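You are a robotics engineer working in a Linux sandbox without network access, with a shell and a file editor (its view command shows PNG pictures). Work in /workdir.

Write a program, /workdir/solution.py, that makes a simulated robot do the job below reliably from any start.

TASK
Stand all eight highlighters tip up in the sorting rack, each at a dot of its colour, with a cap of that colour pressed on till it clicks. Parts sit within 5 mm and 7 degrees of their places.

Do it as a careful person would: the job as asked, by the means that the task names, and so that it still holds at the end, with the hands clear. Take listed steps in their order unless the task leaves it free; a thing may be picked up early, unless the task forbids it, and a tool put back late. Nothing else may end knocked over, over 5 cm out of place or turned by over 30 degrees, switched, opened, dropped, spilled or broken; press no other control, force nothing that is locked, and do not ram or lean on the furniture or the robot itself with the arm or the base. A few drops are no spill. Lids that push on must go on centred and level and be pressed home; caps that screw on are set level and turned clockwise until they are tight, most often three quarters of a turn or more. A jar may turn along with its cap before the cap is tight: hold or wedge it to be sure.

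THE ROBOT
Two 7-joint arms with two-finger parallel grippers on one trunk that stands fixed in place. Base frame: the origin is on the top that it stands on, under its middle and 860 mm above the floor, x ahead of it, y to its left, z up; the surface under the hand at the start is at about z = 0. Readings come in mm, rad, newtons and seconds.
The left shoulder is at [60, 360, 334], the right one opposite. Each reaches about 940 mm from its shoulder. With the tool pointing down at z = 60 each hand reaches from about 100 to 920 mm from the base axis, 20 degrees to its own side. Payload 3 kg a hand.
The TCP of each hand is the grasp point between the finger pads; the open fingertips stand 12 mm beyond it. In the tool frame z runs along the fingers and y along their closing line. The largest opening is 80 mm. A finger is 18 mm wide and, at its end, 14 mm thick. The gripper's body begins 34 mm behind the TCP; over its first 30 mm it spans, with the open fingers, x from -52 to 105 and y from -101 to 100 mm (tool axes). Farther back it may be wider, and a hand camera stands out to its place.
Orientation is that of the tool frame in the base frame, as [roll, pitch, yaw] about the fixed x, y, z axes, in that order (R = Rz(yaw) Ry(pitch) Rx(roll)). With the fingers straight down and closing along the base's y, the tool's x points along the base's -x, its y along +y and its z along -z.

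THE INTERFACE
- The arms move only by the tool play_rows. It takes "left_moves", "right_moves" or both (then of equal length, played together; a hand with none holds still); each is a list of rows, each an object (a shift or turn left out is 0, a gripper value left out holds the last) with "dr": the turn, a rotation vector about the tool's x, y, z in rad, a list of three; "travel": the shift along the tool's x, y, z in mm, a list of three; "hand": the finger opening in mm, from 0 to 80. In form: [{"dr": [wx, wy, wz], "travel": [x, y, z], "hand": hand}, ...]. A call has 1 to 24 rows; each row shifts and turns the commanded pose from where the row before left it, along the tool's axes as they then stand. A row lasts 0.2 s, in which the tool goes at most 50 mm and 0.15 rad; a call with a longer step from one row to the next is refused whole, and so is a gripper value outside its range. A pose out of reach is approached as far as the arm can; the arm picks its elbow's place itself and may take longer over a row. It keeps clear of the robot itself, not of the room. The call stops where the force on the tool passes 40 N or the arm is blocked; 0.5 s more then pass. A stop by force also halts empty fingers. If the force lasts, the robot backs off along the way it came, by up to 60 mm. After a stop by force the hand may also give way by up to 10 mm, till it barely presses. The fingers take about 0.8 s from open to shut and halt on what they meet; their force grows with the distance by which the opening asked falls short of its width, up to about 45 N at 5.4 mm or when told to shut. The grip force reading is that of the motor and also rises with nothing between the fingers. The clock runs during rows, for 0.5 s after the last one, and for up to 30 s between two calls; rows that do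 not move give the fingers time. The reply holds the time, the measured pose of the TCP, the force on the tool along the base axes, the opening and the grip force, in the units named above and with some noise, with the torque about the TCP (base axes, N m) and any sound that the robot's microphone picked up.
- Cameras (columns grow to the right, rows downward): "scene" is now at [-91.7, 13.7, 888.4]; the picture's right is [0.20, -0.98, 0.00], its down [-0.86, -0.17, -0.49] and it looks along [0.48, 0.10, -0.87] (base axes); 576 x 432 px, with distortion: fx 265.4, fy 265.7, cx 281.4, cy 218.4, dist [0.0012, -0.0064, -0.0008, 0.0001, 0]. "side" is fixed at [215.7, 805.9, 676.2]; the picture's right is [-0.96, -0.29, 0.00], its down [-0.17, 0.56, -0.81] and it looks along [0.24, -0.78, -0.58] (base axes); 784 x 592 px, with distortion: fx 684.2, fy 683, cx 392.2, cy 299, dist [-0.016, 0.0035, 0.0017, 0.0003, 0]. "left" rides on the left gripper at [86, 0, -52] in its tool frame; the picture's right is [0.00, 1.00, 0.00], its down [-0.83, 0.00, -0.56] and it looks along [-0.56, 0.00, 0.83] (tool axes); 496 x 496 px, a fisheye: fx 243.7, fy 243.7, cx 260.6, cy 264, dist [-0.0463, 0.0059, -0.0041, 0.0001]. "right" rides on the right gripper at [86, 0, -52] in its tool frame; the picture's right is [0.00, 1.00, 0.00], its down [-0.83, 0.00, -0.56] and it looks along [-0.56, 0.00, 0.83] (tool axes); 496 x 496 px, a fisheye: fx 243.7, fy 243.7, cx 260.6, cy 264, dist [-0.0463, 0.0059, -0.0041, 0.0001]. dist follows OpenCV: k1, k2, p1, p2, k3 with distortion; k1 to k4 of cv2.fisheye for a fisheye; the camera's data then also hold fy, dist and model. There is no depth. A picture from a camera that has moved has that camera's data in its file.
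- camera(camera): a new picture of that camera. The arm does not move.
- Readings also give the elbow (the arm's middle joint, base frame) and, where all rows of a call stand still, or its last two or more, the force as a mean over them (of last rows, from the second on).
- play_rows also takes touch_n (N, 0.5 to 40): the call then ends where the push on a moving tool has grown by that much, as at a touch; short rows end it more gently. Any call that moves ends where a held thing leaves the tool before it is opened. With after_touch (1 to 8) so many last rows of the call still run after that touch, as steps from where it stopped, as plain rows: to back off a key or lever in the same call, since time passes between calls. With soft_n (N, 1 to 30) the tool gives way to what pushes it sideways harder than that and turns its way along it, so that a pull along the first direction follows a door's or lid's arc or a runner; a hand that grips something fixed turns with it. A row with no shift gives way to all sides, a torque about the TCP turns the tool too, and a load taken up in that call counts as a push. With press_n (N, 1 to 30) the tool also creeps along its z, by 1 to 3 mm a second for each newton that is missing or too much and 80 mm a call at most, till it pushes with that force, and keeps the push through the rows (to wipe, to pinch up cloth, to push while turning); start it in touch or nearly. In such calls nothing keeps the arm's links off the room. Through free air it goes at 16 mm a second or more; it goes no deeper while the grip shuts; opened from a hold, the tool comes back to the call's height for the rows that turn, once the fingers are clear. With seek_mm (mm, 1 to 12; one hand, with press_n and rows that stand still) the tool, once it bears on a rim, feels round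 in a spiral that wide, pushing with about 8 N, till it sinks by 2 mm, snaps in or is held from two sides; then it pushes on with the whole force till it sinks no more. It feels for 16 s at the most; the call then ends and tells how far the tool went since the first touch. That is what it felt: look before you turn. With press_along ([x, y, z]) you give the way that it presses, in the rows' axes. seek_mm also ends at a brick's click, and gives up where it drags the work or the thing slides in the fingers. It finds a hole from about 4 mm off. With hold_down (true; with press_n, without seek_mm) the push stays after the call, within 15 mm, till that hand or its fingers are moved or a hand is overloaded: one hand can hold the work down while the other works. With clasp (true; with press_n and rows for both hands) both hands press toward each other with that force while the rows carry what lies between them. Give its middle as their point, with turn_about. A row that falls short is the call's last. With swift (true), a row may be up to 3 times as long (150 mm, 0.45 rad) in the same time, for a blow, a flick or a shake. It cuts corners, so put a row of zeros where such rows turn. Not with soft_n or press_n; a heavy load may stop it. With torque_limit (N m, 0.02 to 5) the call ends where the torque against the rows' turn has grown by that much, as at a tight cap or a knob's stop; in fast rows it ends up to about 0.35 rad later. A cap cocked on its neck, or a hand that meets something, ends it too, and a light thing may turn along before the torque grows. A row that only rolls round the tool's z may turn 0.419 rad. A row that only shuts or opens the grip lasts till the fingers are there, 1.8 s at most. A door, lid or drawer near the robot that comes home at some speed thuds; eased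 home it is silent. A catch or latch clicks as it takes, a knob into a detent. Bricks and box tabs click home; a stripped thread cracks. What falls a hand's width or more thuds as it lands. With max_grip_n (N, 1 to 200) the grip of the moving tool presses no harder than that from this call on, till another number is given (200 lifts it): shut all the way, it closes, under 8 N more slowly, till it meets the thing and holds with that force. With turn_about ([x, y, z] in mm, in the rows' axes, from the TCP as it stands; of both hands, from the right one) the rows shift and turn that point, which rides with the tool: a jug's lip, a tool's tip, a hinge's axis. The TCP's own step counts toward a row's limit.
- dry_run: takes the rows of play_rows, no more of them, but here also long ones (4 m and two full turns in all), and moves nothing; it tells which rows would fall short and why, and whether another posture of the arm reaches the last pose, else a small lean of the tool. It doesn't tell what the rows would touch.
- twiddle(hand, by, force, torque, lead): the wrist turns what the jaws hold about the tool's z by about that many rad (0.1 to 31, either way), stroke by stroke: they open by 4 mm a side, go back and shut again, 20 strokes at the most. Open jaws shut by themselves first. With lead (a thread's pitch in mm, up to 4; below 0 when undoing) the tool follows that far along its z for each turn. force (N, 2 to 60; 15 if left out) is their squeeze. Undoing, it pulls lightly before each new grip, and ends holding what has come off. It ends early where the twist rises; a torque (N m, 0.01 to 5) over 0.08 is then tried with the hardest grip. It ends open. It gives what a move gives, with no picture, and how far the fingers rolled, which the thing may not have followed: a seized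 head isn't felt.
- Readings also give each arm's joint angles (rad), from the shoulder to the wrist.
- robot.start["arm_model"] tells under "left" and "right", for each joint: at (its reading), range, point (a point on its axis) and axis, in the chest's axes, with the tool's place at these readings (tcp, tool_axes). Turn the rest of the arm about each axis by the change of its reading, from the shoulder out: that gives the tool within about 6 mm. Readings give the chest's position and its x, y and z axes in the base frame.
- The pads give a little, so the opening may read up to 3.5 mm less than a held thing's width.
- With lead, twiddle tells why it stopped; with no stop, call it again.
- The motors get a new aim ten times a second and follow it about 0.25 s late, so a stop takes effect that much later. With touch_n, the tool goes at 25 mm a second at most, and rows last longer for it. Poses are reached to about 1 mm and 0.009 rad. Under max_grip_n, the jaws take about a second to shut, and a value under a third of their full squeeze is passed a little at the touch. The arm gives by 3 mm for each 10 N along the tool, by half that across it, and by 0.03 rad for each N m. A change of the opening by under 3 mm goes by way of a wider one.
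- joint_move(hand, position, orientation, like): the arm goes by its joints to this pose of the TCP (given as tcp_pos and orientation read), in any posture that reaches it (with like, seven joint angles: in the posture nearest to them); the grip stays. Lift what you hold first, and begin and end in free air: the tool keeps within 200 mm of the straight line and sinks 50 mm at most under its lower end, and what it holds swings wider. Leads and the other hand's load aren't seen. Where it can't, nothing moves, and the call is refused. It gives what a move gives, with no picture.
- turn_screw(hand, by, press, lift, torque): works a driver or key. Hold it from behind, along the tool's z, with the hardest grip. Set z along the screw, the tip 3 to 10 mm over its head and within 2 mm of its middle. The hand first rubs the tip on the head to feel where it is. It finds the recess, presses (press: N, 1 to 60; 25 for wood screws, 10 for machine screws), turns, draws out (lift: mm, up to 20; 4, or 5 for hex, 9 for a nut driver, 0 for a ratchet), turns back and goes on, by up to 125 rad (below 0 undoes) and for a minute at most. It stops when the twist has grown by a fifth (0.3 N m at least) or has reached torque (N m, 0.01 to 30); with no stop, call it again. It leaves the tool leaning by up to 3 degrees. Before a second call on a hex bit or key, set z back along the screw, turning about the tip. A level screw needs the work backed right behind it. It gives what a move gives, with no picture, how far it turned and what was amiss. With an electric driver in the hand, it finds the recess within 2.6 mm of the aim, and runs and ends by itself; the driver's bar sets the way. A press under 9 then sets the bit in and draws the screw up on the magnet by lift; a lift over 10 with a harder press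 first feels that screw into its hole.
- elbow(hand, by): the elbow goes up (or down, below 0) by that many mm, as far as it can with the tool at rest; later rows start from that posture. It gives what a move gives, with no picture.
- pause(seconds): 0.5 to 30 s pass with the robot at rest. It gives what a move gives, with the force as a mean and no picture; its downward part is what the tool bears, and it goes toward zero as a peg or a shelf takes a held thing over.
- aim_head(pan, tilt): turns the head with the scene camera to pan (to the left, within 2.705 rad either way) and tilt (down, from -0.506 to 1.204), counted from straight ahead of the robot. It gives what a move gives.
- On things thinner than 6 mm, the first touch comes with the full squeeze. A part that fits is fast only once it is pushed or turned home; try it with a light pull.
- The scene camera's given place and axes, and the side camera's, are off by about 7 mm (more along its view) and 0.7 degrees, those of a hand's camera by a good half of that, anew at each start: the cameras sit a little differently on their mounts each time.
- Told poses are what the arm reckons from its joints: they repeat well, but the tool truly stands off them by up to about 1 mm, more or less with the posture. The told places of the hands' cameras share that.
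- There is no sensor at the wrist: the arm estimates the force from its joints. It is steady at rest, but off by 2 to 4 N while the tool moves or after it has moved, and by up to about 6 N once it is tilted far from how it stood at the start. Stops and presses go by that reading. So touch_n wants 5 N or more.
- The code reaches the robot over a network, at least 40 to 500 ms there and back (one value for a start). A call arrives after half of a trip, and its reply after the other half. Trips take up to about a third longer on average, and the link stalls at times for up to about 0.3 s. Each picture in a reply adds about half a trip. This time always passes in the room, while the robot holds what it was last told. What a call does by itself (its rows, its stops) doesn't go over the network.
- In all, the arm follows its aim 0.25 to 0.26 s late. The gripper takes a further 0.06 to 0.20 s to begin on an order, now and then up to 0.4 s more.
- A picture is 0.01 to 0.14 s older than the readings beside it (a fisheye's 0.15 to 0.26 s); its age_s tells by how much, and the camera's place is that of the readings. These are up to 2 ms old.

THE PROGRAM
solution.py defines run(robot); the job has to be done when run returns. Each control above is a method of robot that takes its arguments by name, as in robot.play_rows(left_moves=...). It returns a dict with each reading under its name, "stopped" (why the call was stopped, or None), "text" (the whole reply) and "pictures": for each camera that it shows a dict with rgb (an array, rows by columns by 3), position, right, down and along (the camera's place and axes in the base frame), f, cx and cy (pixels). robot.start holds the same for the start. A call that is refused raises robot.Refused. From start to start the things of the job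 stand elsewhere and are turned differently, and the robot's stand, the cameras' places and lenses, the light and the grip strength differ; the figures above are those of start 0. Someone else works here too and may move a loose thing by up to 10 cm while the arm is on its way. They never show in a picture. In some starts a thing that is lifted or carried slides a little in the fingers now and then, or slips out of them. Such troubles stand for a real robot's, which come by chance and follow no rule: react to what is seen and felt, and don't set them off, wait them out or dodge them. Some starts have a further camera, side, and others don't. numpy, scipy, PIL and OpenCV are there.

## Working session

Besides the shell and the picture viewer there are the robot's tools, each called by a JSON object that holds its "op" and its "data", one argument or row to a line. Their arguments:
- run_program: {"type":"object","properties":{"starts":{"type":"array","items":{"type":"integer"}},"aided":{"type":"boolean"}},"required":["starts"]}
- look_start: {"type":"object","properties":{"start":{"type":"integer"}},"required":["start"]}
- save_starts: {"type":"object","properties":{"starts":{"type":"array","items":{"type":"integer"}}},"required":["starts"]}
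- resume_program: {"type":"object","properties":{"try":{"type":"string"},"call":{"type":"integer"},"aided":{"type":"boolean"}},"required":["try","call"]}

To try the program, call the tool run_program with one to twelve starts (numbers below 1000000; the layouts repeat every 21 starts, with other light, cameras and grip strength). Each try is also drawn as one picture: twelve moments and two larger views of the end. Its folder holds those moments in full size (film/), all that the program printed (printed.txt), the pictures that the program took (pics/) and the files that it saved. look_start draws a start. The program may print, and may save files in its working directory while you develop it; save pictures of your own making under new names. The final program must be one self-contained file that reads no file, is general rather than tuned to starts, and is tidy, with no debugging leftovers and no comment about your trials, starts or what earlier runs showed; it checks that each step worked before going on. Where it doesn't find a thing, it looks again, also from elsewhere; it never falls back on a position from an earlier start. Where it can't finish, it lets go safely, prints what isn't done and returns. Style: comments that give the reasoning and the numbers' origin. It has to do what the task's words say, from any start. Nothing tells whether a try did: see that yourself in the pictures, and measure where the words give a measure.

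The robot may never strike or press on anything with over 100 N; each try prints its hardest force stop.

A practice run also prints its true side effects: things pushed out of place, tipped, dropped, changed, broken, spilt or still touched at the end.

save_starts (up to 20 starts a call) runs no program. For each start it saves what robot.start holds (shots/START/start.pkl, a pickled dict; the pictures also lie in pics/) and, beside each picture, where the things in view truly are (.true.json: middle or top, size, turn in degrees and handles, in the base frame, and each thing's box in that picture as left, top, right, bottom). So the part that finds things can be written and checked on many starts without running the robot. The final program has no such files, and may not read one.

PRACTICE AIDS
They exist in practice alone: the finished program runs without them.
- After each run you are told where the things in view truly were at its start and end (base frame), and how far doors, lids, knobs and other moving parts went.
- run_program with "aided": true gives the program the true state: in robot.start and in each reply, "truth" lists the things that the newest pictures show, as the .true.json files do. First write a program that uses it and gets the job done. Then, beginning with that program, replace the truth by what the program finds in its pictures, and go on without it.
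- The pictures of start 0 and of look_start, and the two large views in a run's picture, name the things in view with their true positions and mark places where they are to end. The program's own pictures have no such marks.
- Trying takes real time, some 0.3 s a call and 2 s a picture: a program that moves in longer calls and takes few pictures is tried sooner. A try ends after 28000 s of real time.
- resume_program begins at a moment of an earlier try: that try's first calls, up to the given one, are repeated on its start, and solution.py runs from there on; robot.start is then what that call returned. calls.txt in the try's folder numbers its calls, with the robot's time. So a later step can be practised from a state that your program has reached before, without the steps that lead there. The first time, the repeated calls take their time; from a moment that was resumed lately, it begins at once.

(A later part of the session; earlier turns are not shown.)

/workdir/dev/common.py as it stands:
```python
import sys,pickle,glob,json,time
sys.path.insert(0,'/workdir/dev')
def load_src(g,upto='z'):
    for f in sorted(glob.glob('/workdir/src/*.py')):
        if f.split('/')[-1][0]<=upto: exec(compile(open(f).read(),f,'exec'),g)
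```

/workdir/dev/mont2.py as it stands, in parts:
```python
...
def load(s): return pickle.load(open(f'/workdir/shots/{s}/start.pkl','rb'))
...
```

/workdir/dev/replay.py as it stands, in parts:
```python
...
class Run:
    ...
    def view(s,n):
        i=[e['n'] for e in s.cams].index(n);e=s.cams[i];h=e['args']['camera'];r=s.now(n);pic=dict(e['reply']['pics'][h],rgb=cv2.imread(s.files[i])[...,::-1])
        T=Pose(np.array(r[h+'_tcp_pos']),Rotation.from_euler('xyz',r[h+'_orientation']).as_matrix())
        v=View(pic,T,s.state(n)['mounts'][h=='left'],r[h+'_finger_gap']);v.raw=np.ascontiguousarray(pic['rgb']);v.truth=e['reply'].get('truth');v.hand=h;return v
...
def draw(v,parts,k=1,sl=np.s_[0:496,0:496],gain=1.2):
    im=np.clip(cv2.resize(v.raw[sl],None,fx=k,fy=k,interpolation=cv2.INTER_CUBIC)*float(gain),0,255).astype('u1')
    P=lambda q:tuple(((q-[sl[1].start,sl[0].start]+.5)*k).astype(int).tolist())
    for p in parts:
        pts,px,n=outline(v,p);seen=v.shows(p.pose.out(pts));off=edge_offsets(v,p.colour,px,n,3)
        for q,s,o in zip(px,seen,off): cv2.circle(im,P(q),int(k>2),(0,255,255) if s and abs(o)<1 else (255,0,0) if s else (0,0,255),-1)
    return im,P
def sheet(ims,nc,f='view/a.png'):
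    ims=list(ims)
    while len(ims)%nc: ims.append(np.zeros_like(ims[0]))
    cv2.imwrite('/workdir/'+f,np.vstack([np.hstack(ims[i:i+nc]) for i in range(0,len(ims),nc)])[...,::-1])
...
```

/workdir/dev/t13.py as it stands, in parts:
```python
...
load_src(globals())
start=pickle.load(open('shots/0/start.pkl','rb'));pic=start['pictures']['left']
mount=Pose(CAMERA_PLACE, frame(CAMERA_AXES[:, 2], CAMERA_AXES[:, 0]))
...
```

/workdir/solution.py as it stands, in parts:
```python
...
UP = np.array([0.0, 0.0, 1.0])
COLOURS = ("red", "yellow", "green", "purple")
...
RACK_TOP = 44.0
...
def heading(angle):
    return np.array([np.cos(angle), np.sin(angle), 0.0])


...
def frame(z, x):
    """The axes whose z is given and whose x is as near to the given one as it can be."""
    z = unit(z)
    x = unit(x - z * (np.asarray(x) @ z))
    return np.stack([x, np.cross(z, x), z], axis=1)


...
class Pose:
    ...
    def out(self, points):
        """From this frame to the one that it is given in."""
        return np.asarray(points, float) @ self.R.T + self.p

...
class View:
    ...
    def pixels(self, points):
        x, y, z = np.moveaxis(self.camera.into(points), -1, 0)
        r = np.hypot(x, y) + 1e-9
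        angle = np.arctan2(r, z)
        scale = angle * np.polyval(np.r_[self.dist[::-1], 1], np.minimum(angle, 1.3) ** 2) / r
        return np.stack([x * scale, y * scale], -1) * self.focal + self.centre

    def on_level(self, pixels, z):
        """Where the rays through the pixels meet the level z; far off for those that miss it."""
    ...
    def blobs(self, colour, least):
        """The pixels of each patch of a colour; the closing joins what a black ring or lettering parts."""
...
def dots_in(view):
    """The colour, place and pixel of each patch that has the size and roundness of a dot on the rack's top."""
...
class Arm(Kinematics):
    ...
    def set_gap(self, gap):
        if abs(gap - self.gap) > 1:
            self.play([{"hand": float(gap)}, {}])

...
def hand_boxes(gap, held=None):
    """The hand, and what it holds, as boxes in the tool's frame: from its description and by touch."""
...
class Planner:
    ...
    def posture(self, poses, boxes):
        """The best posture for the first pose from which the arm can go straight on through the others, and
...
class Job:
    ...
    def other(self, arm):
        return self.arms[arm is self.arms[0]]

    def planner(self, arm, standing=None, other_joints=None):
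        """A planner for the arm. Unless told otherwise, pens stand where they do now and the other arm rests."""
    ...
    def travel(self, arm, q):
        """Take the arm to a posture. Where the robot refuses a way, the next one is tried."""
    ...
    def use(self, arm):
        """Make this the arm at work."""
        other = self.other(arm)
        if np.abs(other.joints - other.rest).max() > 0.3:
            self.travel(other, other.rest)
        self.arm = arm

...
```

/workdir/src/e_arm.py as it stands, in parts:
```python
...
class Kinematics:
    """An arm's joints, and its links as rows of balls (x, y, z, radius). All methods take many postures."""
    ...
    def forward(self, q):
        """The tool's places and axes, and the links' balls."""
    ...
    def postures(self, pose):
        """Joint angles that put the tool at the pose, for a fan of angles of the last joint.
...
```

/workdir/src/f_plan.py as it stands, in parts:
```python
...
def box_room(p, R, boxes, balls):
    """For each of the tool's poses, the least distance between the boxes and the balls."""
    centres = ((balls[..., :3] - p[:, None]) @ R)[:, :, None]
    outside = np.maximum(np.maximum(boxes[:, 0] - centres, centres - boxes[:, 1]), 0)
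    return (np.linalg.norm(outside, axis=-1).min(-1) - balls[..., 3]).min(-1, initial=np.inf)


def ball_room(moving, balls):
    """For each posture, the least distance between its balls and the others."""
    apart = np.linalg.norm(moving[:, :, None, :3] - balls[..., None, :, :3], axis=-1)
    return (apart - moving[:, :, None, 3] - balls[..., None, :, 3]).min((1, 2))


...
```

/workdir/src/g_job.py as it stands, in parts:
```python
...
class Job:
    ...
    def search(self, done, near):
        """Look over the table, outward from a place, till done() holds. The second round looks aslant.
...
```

```bash
cd /workdir && cat > dev/t14.py <<'EOF'
from replay import *
R=Run('012_start11');ims=[]
for n in (4,7,10,22):
    v=R.view(n);d=dots_in(v);print(n,[(c[0],np.round(p[:2]).tolist()) for c,p,px in d])
    c=v.pixels(np.array([470,-75,44.])).astype(int);sl=np.s_[max(c[1]-130,0):max(c[1]-130,0)+260,max(c[0]-130,0):max(c[0]-130,0)+260]
    im,P=draw(v,[],2.3,sl,1.0)
    for c,p,px in d: cv2.drawMarker(im,P(px),(0,0,0),0,7)
    ims.append(cv2.copyMakeBorder(im,0,600-im.shape[0],0,600-im.shape[1],0))
    for colour in COLOURS:
        for blob in v.blobs(colour,10):
            pts=v.on_level(blob,RACK_TOP);pl=pts.mean(0)
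            if n==10 and np.linalg.norm(pl-[470,-75,44])<160: print('  ',colour,len(blob),np.round(pl[:2]),np.round(2*np.sqrt(np.abs(np.linalg.eigvalsh(np.cov(pts[:,:2].T)))),1))
sheet(ims,2)
EOF
python dev/t14.py; grep -n -A3 "dry" runs/003_start0/printed.txt | head -20; grep -n dry_run runs/003_start0/solution.py
```

```text
4 [('r', [415.0, -52.0]), ('r', [445.0, -22.0]), ('g', [494.0, -71.0]), ('p', [440.0, -76.0]), ('p', [470.0, -47.0])]
7 [('r', [448.0, -21.0]), ('r', [418.0, -50.0]), ('g', [497.0, -70.0]), ('p', [472.0, -45.0]), ('p', [443.0, -75.0])]
10 [('r', [415.0, -47.0]), ('r', [444.0, -17.0]), ('r', [538.0, -169.0]), ('y', [489.0, -121.0]), ('y', [592.0, -164.0]), ('y', [562.0, -194.0]), ('g', [464.0, -96.0]), ('g', [494.0, -66.0]), ('g', [513.0, -145.0]), ('p', [439.0, -71.0]), ('p', [469.0, -42.0])]
   red 1067 [ 315. -100.] [ 7.3 60. ]
   red 117 [415. -47.] [6.6 7. ]
   red 93 [444. -17.] [6.4 6.6]
   red 58 [ 567. -140.] [6.1 6.3]
   red 66 [ 538. -169.] [6.1 6.4]
   yellow 96 [519. -91.] [6.7 7.3]
   yellow 106 [ 489. -121.] [6.5 7.1]
   yellow 56 [ 592. -164.] [6.4 6.8]
   yellow 62 [ 562. -194.] [6.4 6.8]
   green 119 [464. -96.] [6.8 7. ]
   green 101 [494. -66.] [6.7 6.9]
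   green 74 [ 543. -116.] [6.  6.9]
   green 94 [ 513. -145.] [6.6 7.1]
   purple 814 [398.  13.] [ 6.7 60. ]
   purple 122 [439. -71.] [6.7 7. ]
   purple 100 [469. -42.] [6.5 6.9]
   purple 965 [ 350. -181.] [ 6.7 59.6]
22 [('r', [570.0, -143.0]), ('r', [540.0, -172.0]), ('r', [447.0, -20.0]), ('y', [595.0, -167.0]), ('y', [565.0, -197.0]), ('y', [521.0, -93.0]), ('y', [491.0, -123.0]), ('g', [545.0, -118.0]), ('g', [516.0, -148.0]), ('g', [496.0, -69.0]), ('g', [467.0, -98.0]), ('p', [619.0, -192.0]), ('p', [589.0, -221.0]), ('p', [472.0, -44.0]), ('p', [442.0, -74.0])]
46:    print(robot.dry_run(right_moves=rows_to(*pose(b.r,'right'),np.array([450,-150,200.]),frame([0,1,-.3],[0,0,1]),step=400,ang=1)))
```

View /workdir/view/a.png

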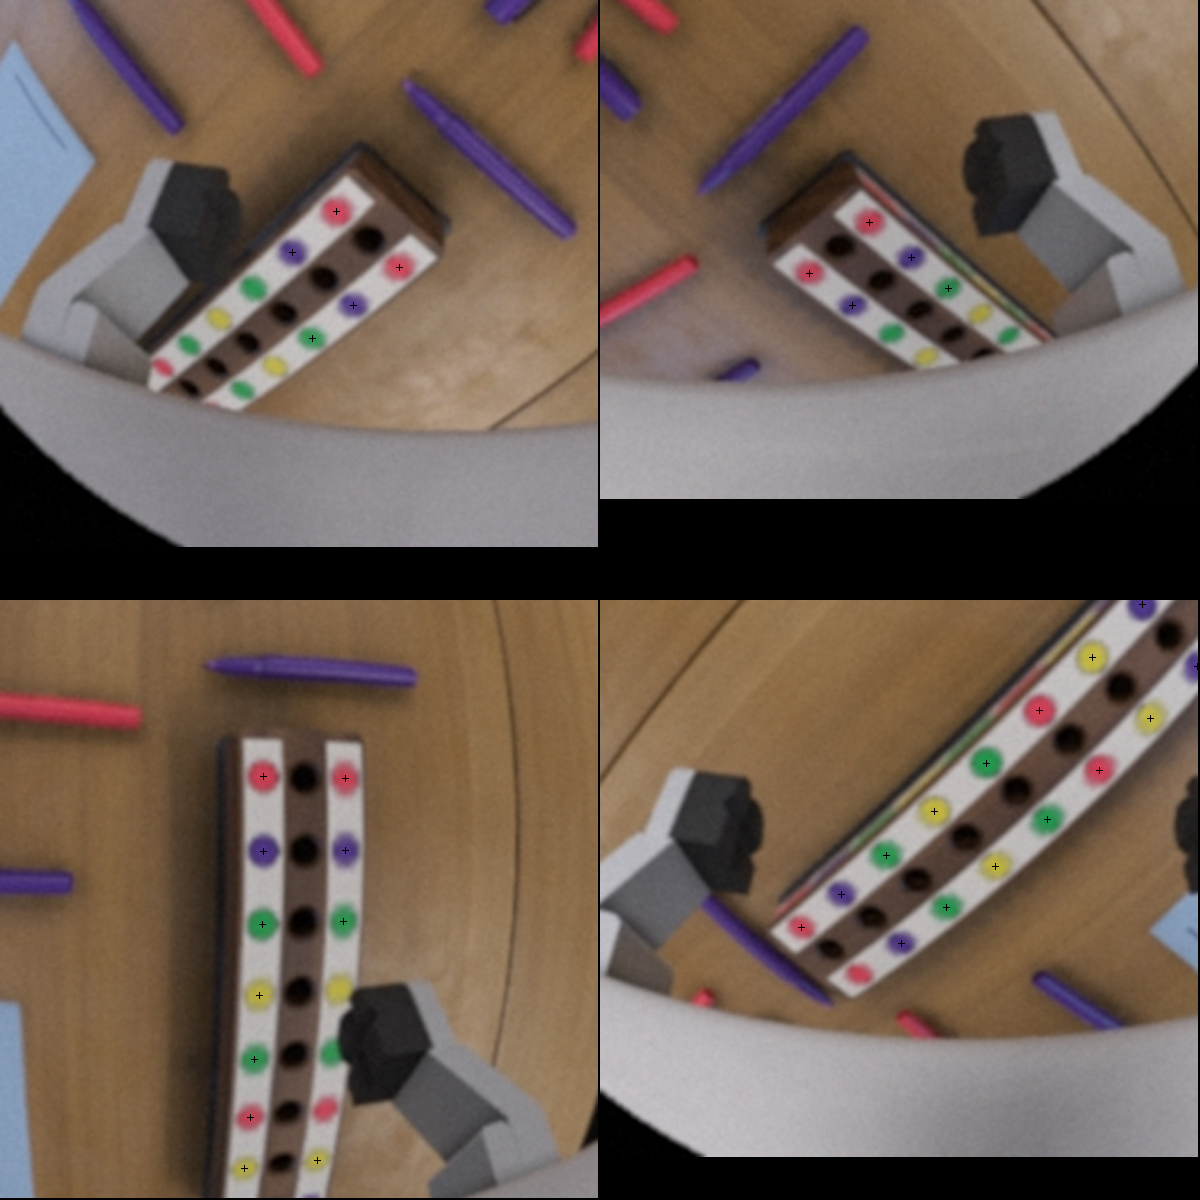

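```bash
cd /workdir && cat src/*.py > solution.py && cat >> solution.py <<'EOF'

def run(robot):
    import pickle
    job = Job(robot); out=[]
    for arm in job.arms:
        pose = Pose(np.array([450.0, 500.0 * np.sign(arm.points[1][1]), 520.0]), frame(-UP, -heading(0)))
        arm.rest = job.planner(arm, other_joints=job.other(arm).joints).posture([pose], hand_boxes(80))[0]
    shown=0
    for name, centre, angles in (('right',(60,360),(-0.2,-0.9)),('left',(60,360),(-0.2,-1.2)),('left',(0,0),(0.,0.9))):
        arm=[a for a in job.arms if a.name==name][0]; job.use(arm); arm.set_gap(30)
        for a in angles:
            for yaw in np.arange(4)*np.pi/2:
                c=np.array([*centre,0.]); P=Pose(c+330*heading(a)+200*UP, frame(-UP,heading(a+np.pi+yaw)))
                q,cost=job.planner(arm).posture([P],hand_boxes(30))
                if not np.isfinite(cost): print(name,a,yaw,'no posture'); continue
                try: job.travel(arm,q)
                except Trouble as t: print(t); continue
                for z in (15,115,200):
                    T=arm.tool
                    rows=[{'travel':(((z-200)*UP)@T.R).tolist()}]+[{'travel':((-11*heading(a))@T.R).tolist()}]*23
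                    r=robot.dry_run(**{name+'_moves':rows})
                    out.append((name,centre,a,yaw,z,T.p,T.R,arm.joints,{k:v for k,v in r.items() if k!='pictures'}))
                    if shown<2: print({k:v for k,v in r.items() if k!='pictures'}); shown+=1
    pickle.dump(out,open('dry.pkl','wb'))
EOF
```

```text
(no output)
```

{"op": "run_program", "data": {
  "starts": [0],
  "aided": true
}}

```text
start 0: the program ran to its end; ended at 103 s after 87 calls; force stops 0; side effects: none; picture: runs/013_start0/film.png
truly, at the start (base frame, mm): highlighter middle [487.0, 38.0, 7.0], turned -175.0 degrees; highlighter middle [312.0, 146.0, 7.0], turned -2.0 degrees; highlighter middle [293.0, 36.0, 7.0], turned -174.0 degrees; highlighter middle [390.0, 210.0, 7.0], turned -176.0 degrees; highlighter middle [540.0, 240.0, 7.0], turned 90.0 degrees; highlighter middle [235.0, 185.0, 7.0], turned 1.0 degrees; highlighter middle [237.0, -102.0, 7.0], turned -90.0 degrees; highlighter middle [469.0, 170.0, 7.0], turned 180.0 degrees; highlighter cap middle [430.0, 114.0, 8.0], turned -172.0 degrees; highlighter cap middle [205.0, -20.0, 8.0], turned 1.0 degrees; highlighter cap middle [235.0, 292.0, 8.0], turned -81.0 degrees; highlighter cap middle [356.0, 117.0, 8.0], turned 7.0 degrees; highlighter cap middle [430.0, 220.0, 8.0], turned -177.0 degrees; highlighter cap middle [492.0, 301.0, 8.0], turned -176.0 degrees; highlighter cap middle [199.0, 169.0, 8.0], turned 3.0 degrees; highlighter cap middle [430.0, 300.0, 8.0], turned -177.0 degrees
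truly, at the end (base frame, mm): highlighter middle [487.0, 38.0, 7.0], turned -175.0 degrees; highlighter middle [312.0, 146.0, 7.0], turned -2.0 degrees; highlighter middle [293.0, 36.0, 7.0], turned -174.0 degrees; highlighter middle [390.0, 210.0, 7.0], turned -176.0 degrees; highlighter middle [540.0, 240.0, 7.0], turned 90.0 degrees; highlighter middle [235.0, 185.0, 7.0], turned 1.0 degrees; highlighter middle [237.0, -102.0, 7.0], turned -90.0 degrees; highlighter middle [469.0, 170.0, 7.0], turned 180.0 degrees; highlighter cap middle [430.0, 114.0, 8.0], turned -172.0 degrees; highlighter cap middle [205.0, -20.0, 8.0], turned 1.0 degrees; highlighter cap middle [235.0, 292.0, 8.0], turned -81.0 degrees; highlighter cap middle [356.0, 117.0, 8.0], turned 7.0 degrees; highlighter cap middle [430.0, 220.0, 8.0], turned -177.0 degrees; highlighter cap middle [492.0, 301.0, 8.0], turned -176.0 degrees; highlighter cap middle [199.0, 169.0, 8.0], turned 3.0 degrees; highlighter cap middle [430.0, 300.0, 8.0], turned -177.0 degrees
he arm would meet the other arm; short by 11.0 mm and 0.0 rad; no clear posture reaches the last pose from here)', 'truth': [{'name': 'highlighter', 'centre': [487.0, 38.0, 7.0], 'size': [14.0, 14.0, 129.0], 'yaw': -175.0, 'tilt': 90, 'foot_top_z': [-1.0, 14.0]}, {'name': 'highlighter', 'centre': [312.0, 146.0, 7.0], 'size': [14.0, 14.0, 129.0], 'yaw': -2.0, 'tilt': 90, 'foot_top_z': [-2.0, 15.0]}, {'name': 'highlighter', 'centre': [293.0, 36.0, 7.0], 'size': [14.0, 14.0, 129.0], 'yaw': -174.0, 'tilt': 90, 'foot_top_z': [-1.0, 14.0]}, {'name': 'highlighter', 'centre': [390.0, 210.0, 7.0], 'size': [14.0, 14.0, 129.0], 'yaw': -176.0, 'tilt': 90, 'foot_top_z': [-2.0, 15.0]}, {'name': 'highlighter', 'centre': [540.0, 240.0, 7.0], 'size': [14.0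, 14.0, 129.0], 'yaw': 90.0, 'tilt': 90, 'foot_top_z': [-1.0, 14.0]}, {'name': 'highlighter', 'centre': [235.0, 185.0, 7.0], 'size': [14.0, 14.0, 129.0], 'yaw': 1.0, 'tilt': 90, 'foot_top_z': [-2.0, 15.0]}, {'name': 'highlighter', 'centre': [237.0, -102.0, 7.0], 'size': [14.0, 14.0, 129.0], 'yaw': -90.0, 'tilt': 90, 'foot_top_z': [-2.0, 15.0]}, {'name': 'highlighter', 'centre': [469.0, 170.0, 7.0], 'size': [14.0, 14.0, 129.0], 'yaw': 180.0, 'tilt': 90, 'foot_top_z': [-2.0, 15.0]}, {'name': 'highlighter cap', 'centre': [430.0, 114.0, 8.0], 'size': [16.0, 20.0, 48.0], 'yaw': -172.0, 'tilt': 90, 'foot_top_z': [0.0, 16.0]}, {'name': 'highlighter cap', 'centre': [205.0, -20.0, 8.0], 'size': [16.0, 20.0, 48.0], 'yaw': 1.0, 'tilt': 90, 'foot_top_z': [0.0, 16.0]}, {'name': 'highlighter cap', 'centre': [235.0, 292.0, 8.0], 'size': [16.0, 20.0, 48.0], 'yaw': -81.0, 'tilt': 90, 'foot_top_z': [0.0, 16.0]}, {'name': 'highlighter cap', 'centre': [356.0, 117.0, 8.0], 'size': [16.0, 20.0, 48.0], 'yaw': 7.0, 'tilt': 90, 'foot_top_z': [0.0, 16.0]}, {'name': 'highlighter cap', 'centre': [430.0, 220.0, 8.0], 'size': [16.0, 20.0, 48.0], 'yaw': -177.0, 'tilt': 90, 'foot_top_z': [0.0, 16.0]}, {'name': 'highlighter cap', 'centre': [492.0, 301.0, 8.0], 'size': [16.0, 20.0, 48.0], 'yaw': -176.0, 'tilt': 90, 'foot_top_z': [0.0, 16.0]}, {'name': 'highlighter cap', 'centre': [199.0, 169.0, 8.0], 'size': [16.0, 20.0, 48.0], 'yaw': 3.0, 'tilt': 90, 'foot_top_z': [0.0, 16.0]}, {'name': 'highlighter cap', 'centre': [430.0, 300.0, 8.0], 'size': [16.0, 20.0, 48.0], 'yaw': -177.0, 'tilt': 90, 'foot_top_z': [0.0, 16.0]}]}
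left 0.9 0.0 no posture
left 0.9 1.5707963267948966 no posture
left 0.9 3.141592653589793 no posture
left 0.9 4.71238898038469 no posture
```

```bash
cd /workdir && cat > dev/t15.py <<'EOF'
from common import *
import re
load_src(globals())
np.set_printoptions(suppress=True,precision=2,linewidth=170)
out=pickle.load(open('runs/013_start0/dry.pkl','rb'))
print({k:v for k,v in out[0][-1].items() if k not in('truth',)})
start=pickle.load(open('shots/0/start.pkl','rb'));K={h:Kinematics(start,h) for h in('left','right')}
for name,c,a,yaw,z,p,R,q,r in out:
    t=r['text'];m=re.search(r'[Rr]ows? (\d+)',t)
    print(name,c,a,round(yaw,1),z,t[:150].replace('\n',' '))
EOF
python dev/t15.py | cut -c1-900
```

```text
{'stopped': None, 'text': "right hand would fall short: row 12, 13, 14, 15, 16, 17, 18, 19, 20, 21, 22, 23, 24 (row 12: the arm would meet the robot's body; short by 4.0 mm and 0.0 rad; no clear posture reaches the last pose from here)", 'right hand would fall short': "row 12, 13, 14, 15, 16, 17, 18, 19, 20, 21, 22, 23, 24 (row 12: the arm would meet the robot's body; short by 4.0 mm and 0.0 rad; no clear posture reaches the last pose from here)"}
right (60, 360) -0.2 0.0 15 right hand would fall short: row 12, 13, 14, 15, 16, 17, 18, 19, 20, 21, 22, 23, 24 (row 12: the arm would meet the robot's body; short by 4.0 mm and 
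right (60, 360) -0.2 0.0 115 right hand would fall short: row 15, 16, 17, 18, 19, 20, 21, 22, 23, 24 (row 15: the arm would meet the other arm; short by 11.0 mm and 0.0 rad; no cl
right (60, 360) -0.2 0.0 200 right hand would fall short: row 18, 19, 20, 21, 22, 23, 24 (row 18: the arm would meet the other arm; short by 11.0 mm and 0.0 rad; no clear posture 
right (60, 360) -0.2 1.6 15 right hand would fall short: row 13, 14, 15, 16, 17, 18, 19, 20, 21, 22, 23, 24 (row 13: the arm would meet the robot's body; short by 10.0 mm and 0.0
right (60, 360) -0.2 1.6 115 right hand would fall short: row 14, 15, 16, 17, 18, 19, 20, 21, 22, 23, 24 (row 14: the arm would meet the robot's body; short by 11.0 mm and 0.0 rad
right (60, 360) -0.2 1.6 200 right hand would fall short: row 16, 17, 18, 19, 20, 21, 22, 23, 24 (row 16: the arm would meet the other arm; short by 11.0 mm and 0.0 rad; no clear 
right (60, 360) -0.2 3.1 15 right hand would fall short: row 17, 18, 19, 20, 21, 22, 23, 24 (row 17: the arm would meet the other arm; short by 10.0 mm and 0.0 rad; no clear post
right (60, 360) -0.2 3.1 115 right hand would fall short: row 17, 18, 19, 20, 21, 22, 23, 24 (row 17: the arm would meet the other arm; short by 10.0 mm and 0.0 rad; no clear post
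right (60, 360) -0.2 3.1 200 right hand would fall short: row 18, 19, 20, 21, 22, 23, 24 (row 18: the arm would meet the other arm; short by 11.0 mm and 0.0 rad; no clear posture 
right (60, 360) -0.2 4.7 15 right hand would fall short: row 13, 14, 15, 16, 17, 18, 19, 20, 21, 22, 23, 24 (row 13: the arm would meet the robot's body; short by 6.0 mm and 0.0 
right (60, 360) -0.2 4.7 115 right hand would fall short: row 14, 15, 16, 17, 18, 19, 20, 21, 22, 23, 24 (row 14: the arm would meet the robot's body; short by 11.0 mm and 0.0 rad
right (60, 360) -0.2 4.7 200 right hand would fall short: row 15, 16, 17, 18, 19, 20, 21, 22, 23, 24 (row 15: the arm would meet the other arm; short by 6.0 mm and 0.0 rad; no cle
right (60, 360) -0.9 0.0 15 right hand would fall short: row 12, 13, 14, 15, 16, 17, 18, 19, 20, 21, 22, 23, 24 (row 12: the arm would meet the robot's body; short by 10.0 mm and
right (60, 360) -0.9 0.0 115 right hand would fall short: row 14, 15, 16, 17, 18, 19, 20, 21, 22, 23, 24 (row 14: the arm would meet the other arm; short by 11.0 mm and 0.0 rad; n
right (60, 360) -0.9 0.0 200 right hand would fall short: row 15, 16, 17, 18, 19, 20, 21, 22, 23, 24 (row 15: the arm would meet the other arm; short by 11.0 mm and 0.0 rad; no cl
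right (60, 360) -0.9 1.6 15 right hand would fall short: row 13, 14, 15, 16, 17, 18, 19, 20, 21, 22, 23, 24 (row 13: the arm would meet the robot's body; short by 11.0 mm and 0.0
right (60, 360) -0.9 1.6 115 right hand would fall short: row 14, 15, 16, 17, 18, 19, 20, 21, 22, 23, 24 (row 14: the arm would meet the robot's body; short by 12.0 mm and 0.0 rad
right (60, 360) -0.9 1.6 200 right hand would fall short: row 13, 14, 15, 16, 17, 18, 19, 20, 21, 22, 23, 24 (row 13: the arm would meet the other arm; short by 11.0 mm and 0.0 ra
right (60, 360) -0.9 3.1 15 right hand would fall short: row 17, 18, 19, 20, 21, 22, 23, 24 (row 17: the arm would meet the robot's body; short by 4.0 mm and 0.0 rad; no clear po
right (60, 360) -0.9 3.1 115 right hand would fall short: row 16, 17, 18, 19, 20, 21, 22, 23, 24 (row 16: the arm would meet the other arm; short by 7.0 mm and 0.0 rad; no clear p
right (60, 360) -0.9 3.1 200 right hand would fall short: row 16, 17, 18, 19, 20, 21, 22, 23, 24 (row 16: the arm would meet the other arm; short by 8.0 mm and 0.0 rad; no clear p
right (60, 360) -0.9 4.7 15 right hand would fall short: row 13, 14, 15, 16, 17, 18, 19, 20, 21, 22, 23, 24 (row 13: the arm would meet the robot's body; short by 7.0 mm and 0.0 
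right (60, 360) -0.9 4.7 115 right hand would fall short: row 14, 15, 16, 17, 18, 19, 20, 21, 22, 23, 24 (row 14: the arm would meet the robot's body; short by 12.0 mm and 0.0 rad
right (60, 360) -0.9 4.7 200 right hand would fall short: row 12, 13, 14, 15, 16, 17, 18, 19, 20, 21, 22, 23, 24 (row 12: the arm would meet the other arm; short by 8.0 mm and 0.0
left (60, 360) -0.2 0.0 15 left hand would fall short: row 13, 14, 15, 16, 17, 18, 19, 20, 21, 22, 23, 24 (row 13: joint 4, 6 at its end (1 is at the shoulder); short by 13.0 mm
left (60, 360) -0.2 0.0 115 left hand would fall short: row 8, 9, 10, 11, 12, 13, 14, 15, 16, 17, 18, 19, 20, 21, 22, 23, 24 (row 8: joint 4 at its end (1 is at the shoulder); sh
left (60, 360) -0.2 0.0 200 left hand would fall short: row 9, 10, 11, 12, 13, 14, 15, 16, 17, 18, 19, 20, 21, 22, 23, 24 (row 9: the arm would meet the robot's body; short by 8.
left (60, 360) -0.2 1.6 15 left hand would fall short: row 13, 14, 15, 16, 17, 18, 19, 20, 21, 22, 23, 24 (row 13: the arm would meet the robot's body; short by 6.0 mm and 0.0 r
left (60, 360) -0.2 1.6 115 left hand would fall short: row 8, 9, 10, 11, 12, 13, 14, 15, 16, 17, 18, 19, 20, 21, 22, 23, 24 (row 8: joint 4 at its end (1 is at the shoulder); sh
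left (60, 360) -0.2 1.6 200 left hand would fall short: row 9, 10, 11, 12, 13, 14, 15, 16, 17, 18, 19, 20, 21, 22, 23, 24 (row 9: the arm would meet the robot's body; short by 8.
left (60, 360) -0.2 3.1 15 left hand would fall short: row 18, 19, 20, 21, 22, 23, 24 (row 18: the arm would meet the robot's body; short by 13.0 mm and 0.0 rad; no clear postur
left (60, 360) -0.2 3.1 115 left hand would fall short: row 6, 7, 8, 9, 10, 11, 12, 13, 14, 15, 16, 17, 18, 19, 20, 21, 22, 23, 24 (row 6: joint 4, 7 at its end (1 is at the shou
left (60, 360) -0.2 3.1 200 left hand would fall short: row 7, 8, 9, 10, 11, 12, 13, 14, 15, 16, 17, 18, 19, 20, 21, 22, 23, 24 (row 7: joint 4, 7 at its end (1 is at the shoulde
left (60, 360) -0.2 4.7 15 left hand would fall short: row 13, 14, 15, 16, 17, 18, 19, 20, 21, 22, 23, 24 (row 13: the arm would meet the robot's body; short by 10.0 mm and 0.0 
left (60, 360) -0.2 4.7 115 left hand would fall short: row 8, 9, 10, 11, 12, 13, 14, 15, 16, 17, 18, 19, 20, 21, 22, 23, 24 (row 8: joint 4 at its end (1 is at the shoulder); sh
left (60, 360) -0.2 4.7 200 left hand would fall short: row 9, 10, 11, 12, 13, 14, 15, 16, 17, 18, 19, 20, 21, 22, 23, 24 (row 9: the arm would meet the robot's body; short by 8.
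left (60, 360) -1.2 0.0 15 left hand would fall short: row 12, 13, 14, 15, 16, 17, 18, 19, 20, 21, 22, 23, 24 (row 12: the arm would meet the robot's body; short by 4.0 mm and 0
left (60, 360) -1.2 0.0 115 left hand would fall short: row 8, 9, 10, 11, 12, 13, 14, 15, 16, 17, 18, 19, 20, 21, 22, 23, 24 (row 8: joint 4 at its end (1 is at the shoulder); sh
left (60, 360) -1.2 0.0 200 left hand would fall short: row 10, 11, 12, 13, 14, 15, 16, 17, 18, 19, 20, 21, 22, 23, 24 (row 10: joint 2, 4 at its end (1 is at the shoulder); shor
left (60, 360) -1.2 1.6 15 left hand would fall short: row 13, 14, 15, 16, 17, 18, 19, 20, 21, 22, 23, 24 (row 13: the arm would meet the robot's body; short by 7.0 mm and 0.0 r
left (60, 360) -1.2 1.6 115 left hand would fall short: row 8, 9, 10, 11, 12, 13, 14, 15, 16, 17, 18, 19, 20, 21, 22, 23, 24 (row 8: joint 4 at its end (1 is at the shoulder); sh
left (60, 360) -1.2 1.6 200 left hand would fall short: row 10, 11, 12, 13, 14, 15, 16, 17, 18, 19, 20, 21, 22, 23, 24 (row 10: joint 2, 4 at its end (1 is at the shoulder); shor
left (60, 360) -1.2 3.1 15 left hand would fall short: row 10, 11, 12, 13, 14, 15, 16, 17, 18, 19, 20, 21, 22, 23, 24 (row 10: the arm would meet the robot's body; short by 12.0
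left (60, 360) -1.2 3.1 115 left hand would fall short: row 6, 7, 8, 9, 10, 11, 12, 13, 14, 15, 16, 17, 18, 19, 20, 21, 22, 23, 24 (row 6: joint 4, 7 at its end (1 is at the shou
left (60, 360) -1.2 3.1 200 left hand would fall short: row 7, 8, 9, 10, 11, 12, 13, 14, 15, 16, 17, 18, 19, 20, 21, 22, 23, 24 (row 7: joint 4, 7 at its end (1 is at the shoulde
left (60, 360) -1.2 4.7 15 left hand would fall short: row 13, 14, 15, 16, 17, 18, 19, 20, 21, 22, 23, 24 (row 13: the arm would meet the robot's body; short by 11.0 mm and 0.0 
left (60, 360) -1.2 4.7 115 left hand would fall short: row 8, 9, 10, 11, 12, 13, 14, 15, 16, 17, 18, 19, 20, 21, 22, 23, 24 (row 8: joint 4 at its end (1 is at the shoulder); sh
left (60, 360) -1.2 4.7 200 left hand would fall short: row 10, 11, 12, 13, 14, 15, 16, 17, 18, 19, 20, 21, 22, 23, 24 (row 10: joint 2, 4 at its end (1 is at the shoulder); shor
left (0, 0) 0.0 0.0 15 left hand would fall short: row 19, 20, 21, 22, 23, 24 (row 19: the arm would meet the robot's body; short by 10.0 mm and 0.0 rad; no clear posture re
left (0, 0) 0.0 0.0 115 left hand would fall short: row 22, 23, 24 (row 22: the arm would meet the robot's body; short by 11.0 mm and 0.0 rad; no clear posture reaches the la
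left (0, 0) 0.0 0.0 200 left hand would fall short: row 24 (row 24: the arm would meet the robot's body; short by 11.0 mm and 0.0 rad; no clear posture reaches the last pose 
left (0, 0) 0.0 1.6 15 left hand would fall short: row 19, 20, 21, 22, 23, 24 (row 19: the arm would meet the robot's body; short by 13.0 mm and 0.0 rad; no clear posture re
left (0, 0) 0.0 1.6 115 left hand would fall short: row 22, 23, 24 (row 22: the arm would meet the robot's body; short by 8.0 mm and 0.0 rad; no clear posture reaches the las
left (0, 0) 0.0 1.6 200 left hand would fall short: row 24 (row 24: the arm would meet the robot's body; short by 11.0 mm and 0.0 rad; no clear posture reaches the last pose 
left (0, 0) 0.0 3.1 15 left hand would fall short: row 24 (row 24: the arm would meet the robot's body; short by 10.0 mm and 0.0 rad; no clear posture reaches the last pose 
left (0, 0) 0.0 3.1 115 every row is in reach
left (0, 0) 0.0 3.1 200 every row is in reach
left (0, 0) 0.0 4.7 15 left hand would fall short: row 19, 20, 21, 22, 23, 24 (row 19: the arm would meet the robot's body; short by 12.0 mm and 0.0 rad; no clear posture re
left (0, 0) 0.0 4.7 115 left hand would fall short: row 22, 23, 24 (row 22: the arm would meet the robot's body; short by 8.0 mm and 0.0 rad; no clear posture reaches the las
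left (0, 0) 0.0 4.7 200 left hand would fall short: row 24 (row 24: the arm would meet the robot's body; short by 11.0 mm and 0.0 rad; no clear posture reaches the last pose 
```

```bash
cd /workdir && cat > dev/t16.py <<'EOF'
from common import *
import re
load_src(globals())
np.set_printoptions(suppress=True,precision=2,linewidth=170)
start=pickle.load(open('shots/0/start.pkl','rb'));K={h:Kinematics(start,h) for h in('left','right')}
log=pickle.load(open('runs/012_start6/log.pkl','rb'));prev=log[0]['reply'];rows=[];pn=''
for e in log[1:]:
    if e['name'].startswith('@'): continue
    if 'reply' not in e or e['name']=='camera': pn=e['name'];continue
    r=e['reply']
    if e['name']=='joint_move' and not r['stopped']:
        h=e['args']['hand'];a,b=np.array(prev[h+'_joint angles']),np.array(r[h+'_joint angles']);p=K[h].forward(np.linspace(a,b,30))[0]
        rows.append((e['n'],np.abs(b-a).max(),np.linalg.norm(np.diff(p,axis=0),axis=1).sum(),np.linalg.norm(np.diff(p,axis=0),axis=1).max()*29,r['clock']-prev['clock'],pn in('joint_move',),np.abs(b-e['args']['like']).max()))
        if len(rows)==3: print(r['text'][:400])
    prev=r;pn=e['name']
rows=np.array(rows);s=rows[rows[:,5]==1];print(s[np.argsort(s[:,1])][::3,[0,1,2,3,4,6]]);print(np.percentile(rows[:,6],[50,90,99,100]))
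# my model's room at the robot's limits
out=pickle.load(open('runs/013_start0/dry.pkl','rb'))
class L: now=start
class Rb: start=start
j=Job(Rb)
for arm in j.arms:
    pose = Pose(np.array([450.0, 500.0 * np.sign(arm.points[1][1]), 520.0]), frame(-UP, -heading(0)))
    arm.rest = j.planner(arm, other_joints=j.other(arm).joints).posture([pose], hand_boxes(80))[0]
for name,c,a,yaw,z,p,R,q,r in out:
    m=re.search(r'\(row (\d+): the arm would meet the (\w+)',r['text'])
    if not m: continue
    P=Pose(p+(z-200)*UP-11*(int(m[1])-1.5)*heading(a),R);arm=j.arms[name=='left'];pl=j.planner(arm);Q=arm.postures(P);Q=Q[np.argsort(np.linalg.norm(Q-q,axis=1))[:1]]
    pp,RR,balls=arm.forward(Q);bx=hand_boxes(30)
    print(name,c,a,round(yaw,1),z,m[2],'hand-things %.0f'%box_room(pp,RR,bx,pl.things)[0],'links-tall %.0f wrist-foot %.0f wrist-sh %.0f hand-sh %.0f'%(ball_room(balls,pl.tall)[0],ball_room(balls[:,-8:],arm.foot)[0],ball_room(balls[:,-8:],balls[:,:6])[0],box_room(pp,RR,bx,balls[:,:6])[0]))
EOF
python dev/t16.py
```

```text
clock: 13.0
left_tcp_pos: [449.9, 500.5, 519.9]
left_orientation: [-3.14, 0.004, 3.138]
left_contact_force: [0.3, -0.8, -1.2]
left_ft_torque: [0.14, -0.02, 0.03]
left_finger_gap: 80.2
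left_grasp_force: 0.1
left_joint angles: [-0.155, -0.447, -0.147, 2.04, -0.061, 1.543, -0.288]
left_elbow: [-3.9, 362.0, 654.3]
right_tcp_pos: [397.6, -202.9, 118.3]
right_orientation: [3.14, -1.192, 1.304]
right_con
[[ 199.      0.04   31.3    31.31    1.9     0.05]
 [ 180.      0.12   51.4    52.32    2.      0.01]
 [ 189.      0.14   60.69   62.46    2.      0.01]
 [1710.      0.17  197.57  200.04    1.4     0.  ]
 [1688.      0.17   53.93   54.09    1.4     0.01]
 [ 990.      0.17   63.43   64.84    1.      0.05]
 [1268.      0.18   63.31   64.6     1.      0.01]
 [1272.      0.18  107.18  111.76    1.      0.03]
 [ 577.      0.18  106.55  111.16    1.      0.02]
 [ 438.      0.18  107.72  112.36    1.      0.02]
 [ 994.      0.18  108.62  113.22    1.      0.03]
 [1691.      0.19  102.51  103.61    1.4     0.01]
 [ 208.      0.34  113.73  115.74    2.1     0.01]
 [1704.      0.37  313.95  318.73    1.7     0.01]
 [1451.      0.44  237.86  251.38    2.3     0.04]
 [ 617.      0.46  239.84  253.6     1.5     0.04]
 [1034.      0.47  240.    254.19    1.5     0.02]
 [1264.      0.49  165.21  181.62    1.4     0.01]
 [ 423.      0.49  252.58  291.66    1.6     0.01]
 [ 569.      0.5   165.51  182.38    1.4     0.02]
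 [ 445.      0.56  264.1   293.85    1.5     0.01]
 [ 584.      0.56  265.02  294.41    1.5     0.01]
 [1001.      0.57  264.58  294.56    1.5     0.01]
 [1140.      0.58  265.65  296.12    1.5     0.01]
 [ 535.      0.58  328.92  329.63    2.5     0.02]
 [1369.      0.58  330.11  330.88    2.5     0.02]
 [ 723.      0.58  264.77  295.89    2.2     0.01]
 [1532.      0.58  322.31  324.22    1.7     0.11]
 [1418.      0.59  264.68  295.43    1.7     0.  ]
 [ 976.      0.59  323.84  328.99    1.8     0.09]
 [ 907.      0.6   196.54  221.93    1.7     0.02]
 [1602.      0.61  196.97  220.89    1.8     0.02]
 [1078.      0.66  413.01  415.97    2.      0.03]
 [ 939.      0.66  413.86  416.78    1.8     0.03]
 [ 800.      0.66  414.27  417.17    1.9     0.02]
 [  48.      0.66  413.42  416.29    2.      0.03]
 [ 866.      0.67  266.8   268.53    2.      0.02]
 [1005.      0.68  267.63  268.8     1.9     0.01]
 [ 887.      0.69  514.86  525.34    2.6     0.  ]
 [ 727.      0.69  266.6   267.42    1.8     0.01]
 [1026.      0.7   516.77  526.81    2.6     0.  ]
 [1561.      0.71  266.6   267.38    1.9     0.01]
 [ 449.      0.72  267.14  268.48    1.9     0.01]
 [ 891.      0.73  551.66  556.59    2.7     0.05]
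 [ 474.      0.73  555.24  562.01    1.9     0.04]
 [ 768.      0.73  251.03  305.37    2.      0.01]
 [1385.      0.74  524.3   546.      2.8     0.01]
 [ 968.      0.75  525.39  546.93    2.8     0.  ]
 [ 690.      0.77  526.93  549.37    2.8     0.01]
 [1234.      0.79  589.28  648.08    1.9     0.03]
 [ 161.      0.8    40.94   62.67    1.9     0.01]
 [1053.      0.81  581.96  637.25    2.8     0.  ]
 [ 817.      0.81  589.23  647.56    2.6     0.03]
 [ 956.      0.81  588.71  645.88    1.9     0.04]
 [ 636.      0.81  583.6   641.09    2.      0.01]
 [1331.      0.82  581.91  635.25    2.8     0.  ]
 [ 172.      0.95  197.25  200.36    2.1     0.03]
 [ 657.      0.99  384.06  402.13    2.2     0.  ]
 [ 518.      1.    382.95  400.61    2.1     0.01]
 [1213.      1.    383.12  401.23    2.1     0.01]
 [ 915.      1.03  404.37  485.26    2.3     0.  ]
 [ 498.      1.03  401.85  481.84    3.      0.01]
 [1332.      1.03  403.6   484.04    3.      0.02]
 [1099.      1.06  494.89  635.27    2.1     0.01]
 [1238.      1.06  494.95  632.97    2.9     0.  ]
 [1516.      1.07  496.68  637.97    2.2     0.02]
 [ 406.      1.07  497.05  637.      2.2     0.02]
 [ 277.      1.08  327.67  349.55    2.2     0.02]
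 [ 899.      1.08  408.53  483.23    2.2     0.01]
 [1177.      1.09  410.11  486.07    2.2     0.02]
 [1719.      1.16  566.57  647.01    4.4     0.19]
 [1042.      1.18  254.77  374.52    2.3     0.02]
 [ 764.      1.19  256.41  377.71    2.3     0.03]
 [ 625.      1.2   255.53  375.24    2.3     0.01]
 [ 131.      1.21   69.38  128.73    2.4     0.02]
 [1520.      1.25  676.2   714.21    2.9     0.02]
 [ 836.      1.26  441.27  488.98    2.5     0.01]
 [1253.      1.3   440.9   506.37    2.5     0.  ]
 [ 421.      1.31  443.8   514.71    2.5     0.  ]
 [1151.      1.42  250.4   299.66    2.7     0.02]
 [1568.      1.42  250.98  300.17    2.7     0.02]
 [ 873.      1.43  251.38  303.46    2.7     0.05]
 [ 595.      1.43  251.01  301.76    2.7     0.02]
 [ 877.      1.52  173.6   210.22    2.8     0.01]
 [1155.      1.54  174.2   210.63    2.8     0.01]
 [1572.      1.55  174.66  211.18    2.8     0.01]
 [1242.      1.79  676.33  728.52    3.7     0.01]
 [ 547.      1.93  677.74  733.02    4.      0.01]
 [   2.      2.26  273.45  534.83    3.9     0.06]]
[0.02 0.06 0.16 0.2 ]
right (60, 360) -0.2 0.0 15 robot hand-things 34 links-tall 17 wrist-foot 436 wrist-sh 314 hand-sh 513
right (60, 360) -0.2 0.0 115 other hand-things 9 links-tall -35 wrist-foot 449 wrist-sh 309 hand-sh 492
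right (60, 360) -0.2 0.0 200 other hand-things -29 links-tall -24 wrist-foot 467 wrist-sh 310 hand-sh 480
right (60, 360) -0.2 1.6 15 robot hand-things 26 links-tall 11 wrist-foot 434 wrist-sh 313 hand-sh 510
right (60, 360) -0.2 1.6 115 robot hand-things 22 links-tall -26 wrist-foot 449 wrist-sh 309 hand-sh 489
right (60, 360) -0.2 1.6 200 other hand-things -4 links-tall -12 wrist-foot 466 wrist-sh 309 hand-sh 477
right (60, 360) -0.2 3.1 15 other hand-things 33 links-tall -21 wrist-foot 435 wrist-sh 313 hand-sh 513
right (60, 360) -0.2 3.1 115 other hand-things 39 links-tall -53 wrist-foot 449 wrist-sh 309 hand-sh 492
right (60, 360) -0.2 3.1 200 other hand-things 25 links-tall -23 wrist-foot 465 wrist-sh 309 hand-sh 480
right (60, 360) -0.2 4.7 15 robot hand-things 27 links-tall 53 wrist-foot 404 wrist-sh 291 hand-sh 554
right (60, 360) -0.2 4.7 115 robot hand-things 23 links-tall 15 wrist-foot 420 wrist-sh 287 hand-sh 536
right (60, 360) -0.2 4.7 200 other hand-things 8 links-tall 25 wrist-foot 440 wrist-sh 290 hand-sh 524
right (60, 360) -0.9 0.0 15 robot hand-things 34 links-tall -88 wrist-foot 387 wrist-sh 300 hand-sh 405
right (60, 360) -0.9 0.0 115 other hand-things 5 links-tall -60 wrist-foot 409 wrist-sh 293 hand-sh 388
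right (60, 360) -0.9 0.0 200 other hand-things -25 links-tall -44 wrist-foot 435 wrist-sh 292 hand-sh 376
right (60, 360) -0.9 1.6 15 robot hand-things 25 links-tall 57 wrist-foot 321 wrist-sh 226 hand-sh 417
right (60, 360) -0.9 1.6 115 robot hand-things 7 links-tall 25 wrist-foot 349 wrist-sh 228 hand-sh 393
right (60, 360) -0.9 1.6 200 other hand-things -11 links-tall 35 wrist-foot 373 wrist-sh 232 hand-sh 362
right (60, 360) -0.9 3.1 15 robot hand-things 33 links-tall 21 wrist-foot 340 wrist-sh 241 hand-sh 445
right (60, 360) -0.9 3.1 115 other hand-things 34 links-tall 4 wrist-foot 357 wrist-sh 235 hand-sh 407
right (60, 360) -0.9 3.1 200 other hand-things 4 links-tall 3 wrist-foot 382 wrist-sh 240 hand-sh 385
right (60, 360) -0.9 4.7 15 robot hand-things 26 links-tall 58 wrist-foot 323 wrist-sh 227 hand-sh 432
right (60, 360) -0.9 4.7 115 robot hand-things 8 links-tall 26 wrist-foot 351 wrist-sh 229 hand-sh 415
right (60, 360) -0.9 4.7 200 other hand-things -1 links-tall 46 wrist-foot 370 wrist-sh 229 hand-sh 377
left (60, 360) -0.2 0.0 200 robot hand-things 80 links-tall -48 wrist-foot 124 wrist-sh -25 hand-sh 30
left (60, 360) -0.2 1.6 15 robot hand-things 20 links-tall 171 wrist-foot 51 wrist-sh 49 hand-sh 87
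left (60, 360) -0.2 1.6 200 robot hand-things 82 links-tall -42 wrist-foot 128 wrist-sh -23 hand-sh 33
left (60, 360) -0.2 3.1 15 robot hand-things 16 links-tall 249 wrist-foot 36 wrist-sh 9 hand-sh 81
left (60, 360) -0.2 4.7 15 robot hand-things 20 links-tall 165 wrist-foot 48 wrist-sh 43 hand-sh 87
left (60, 360) -0.2 4.7 200 robot hand-things 82 links-tall -49 wrist-foot 123 wrist-sh -27 hand-sh 31
left (60, 360) -1.2 0.0 15 robot hand-things 29 links-tall 95 wrist-foot -6 wrist-sh -31 hand-sh 92
left (60, 360) -1.2 1.6 15 robot hand-things 20 links-tall 94 wrist-foot -7 wrist-sh -36 hand-sh 83
left (60, 360) -1.2 3.1 15 robot hand-things 35 links-tall 73 wrist-foot 69 wrist-sh 49 hand-sh 150
left (60, 360) -1.2 4.7 15 robot hand-things 20 links-tall 95 wrist-foot -9 wrist-sh -38 hand-sh 84
left (0, 0) 0.0 0.0 15 robot hand-things -27 links-tall 35 wrist-foot 167 wrist-sh 144 hand-sh 230
left (0, 0) 0.0 0.0 115 robot hand-things -34 links-tall 30 wrist-foot 186 wrist-sh 127 hand-sh 180
left (0, 0) 0.0 0.0 200 robot hand-things -38 links-tall 19 wrist-foot 222 wrist-sh 125 hand-sh 171
left (0, 0) 0.0 1.6 15 robot hand-things -25 links-tall 35 wrist-foot 217 wrist-sh 171 hand-sh 247
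left (0, 0) 0.0 1.6 115 robot hand-things -31 links-tall 29 wrist-foot 219 wrist-sh 126 hand-sh 206
left (0, 0) 0.0 1.6 200 robot hand-things -38 links-tall 18 wrist-foot 248 wrist-sh 128 hand-sh 187
left (0, 0) 0.0 3.1 15 robot hand-things -29 links-tall -16 wrist-foot 160 wrist-sh 140 hand-sh 225
left (0, 0) 0.0 4.7 15 robot hand-things -24 links-tall 35 wrist-foot 167 wrist-sh 149 hand-sh 228
left (0, 0) 0.0 4.7 115 robot hand-things -31 links-tall 26 wrist-foot 173 wrist-sh 81 hand-sh 161
left (0, 0) 0.0 4.7 200 robot hand-things -38 links-tall 11 wrist-foot 209 wrist-sh 95 hand-sh 143
```

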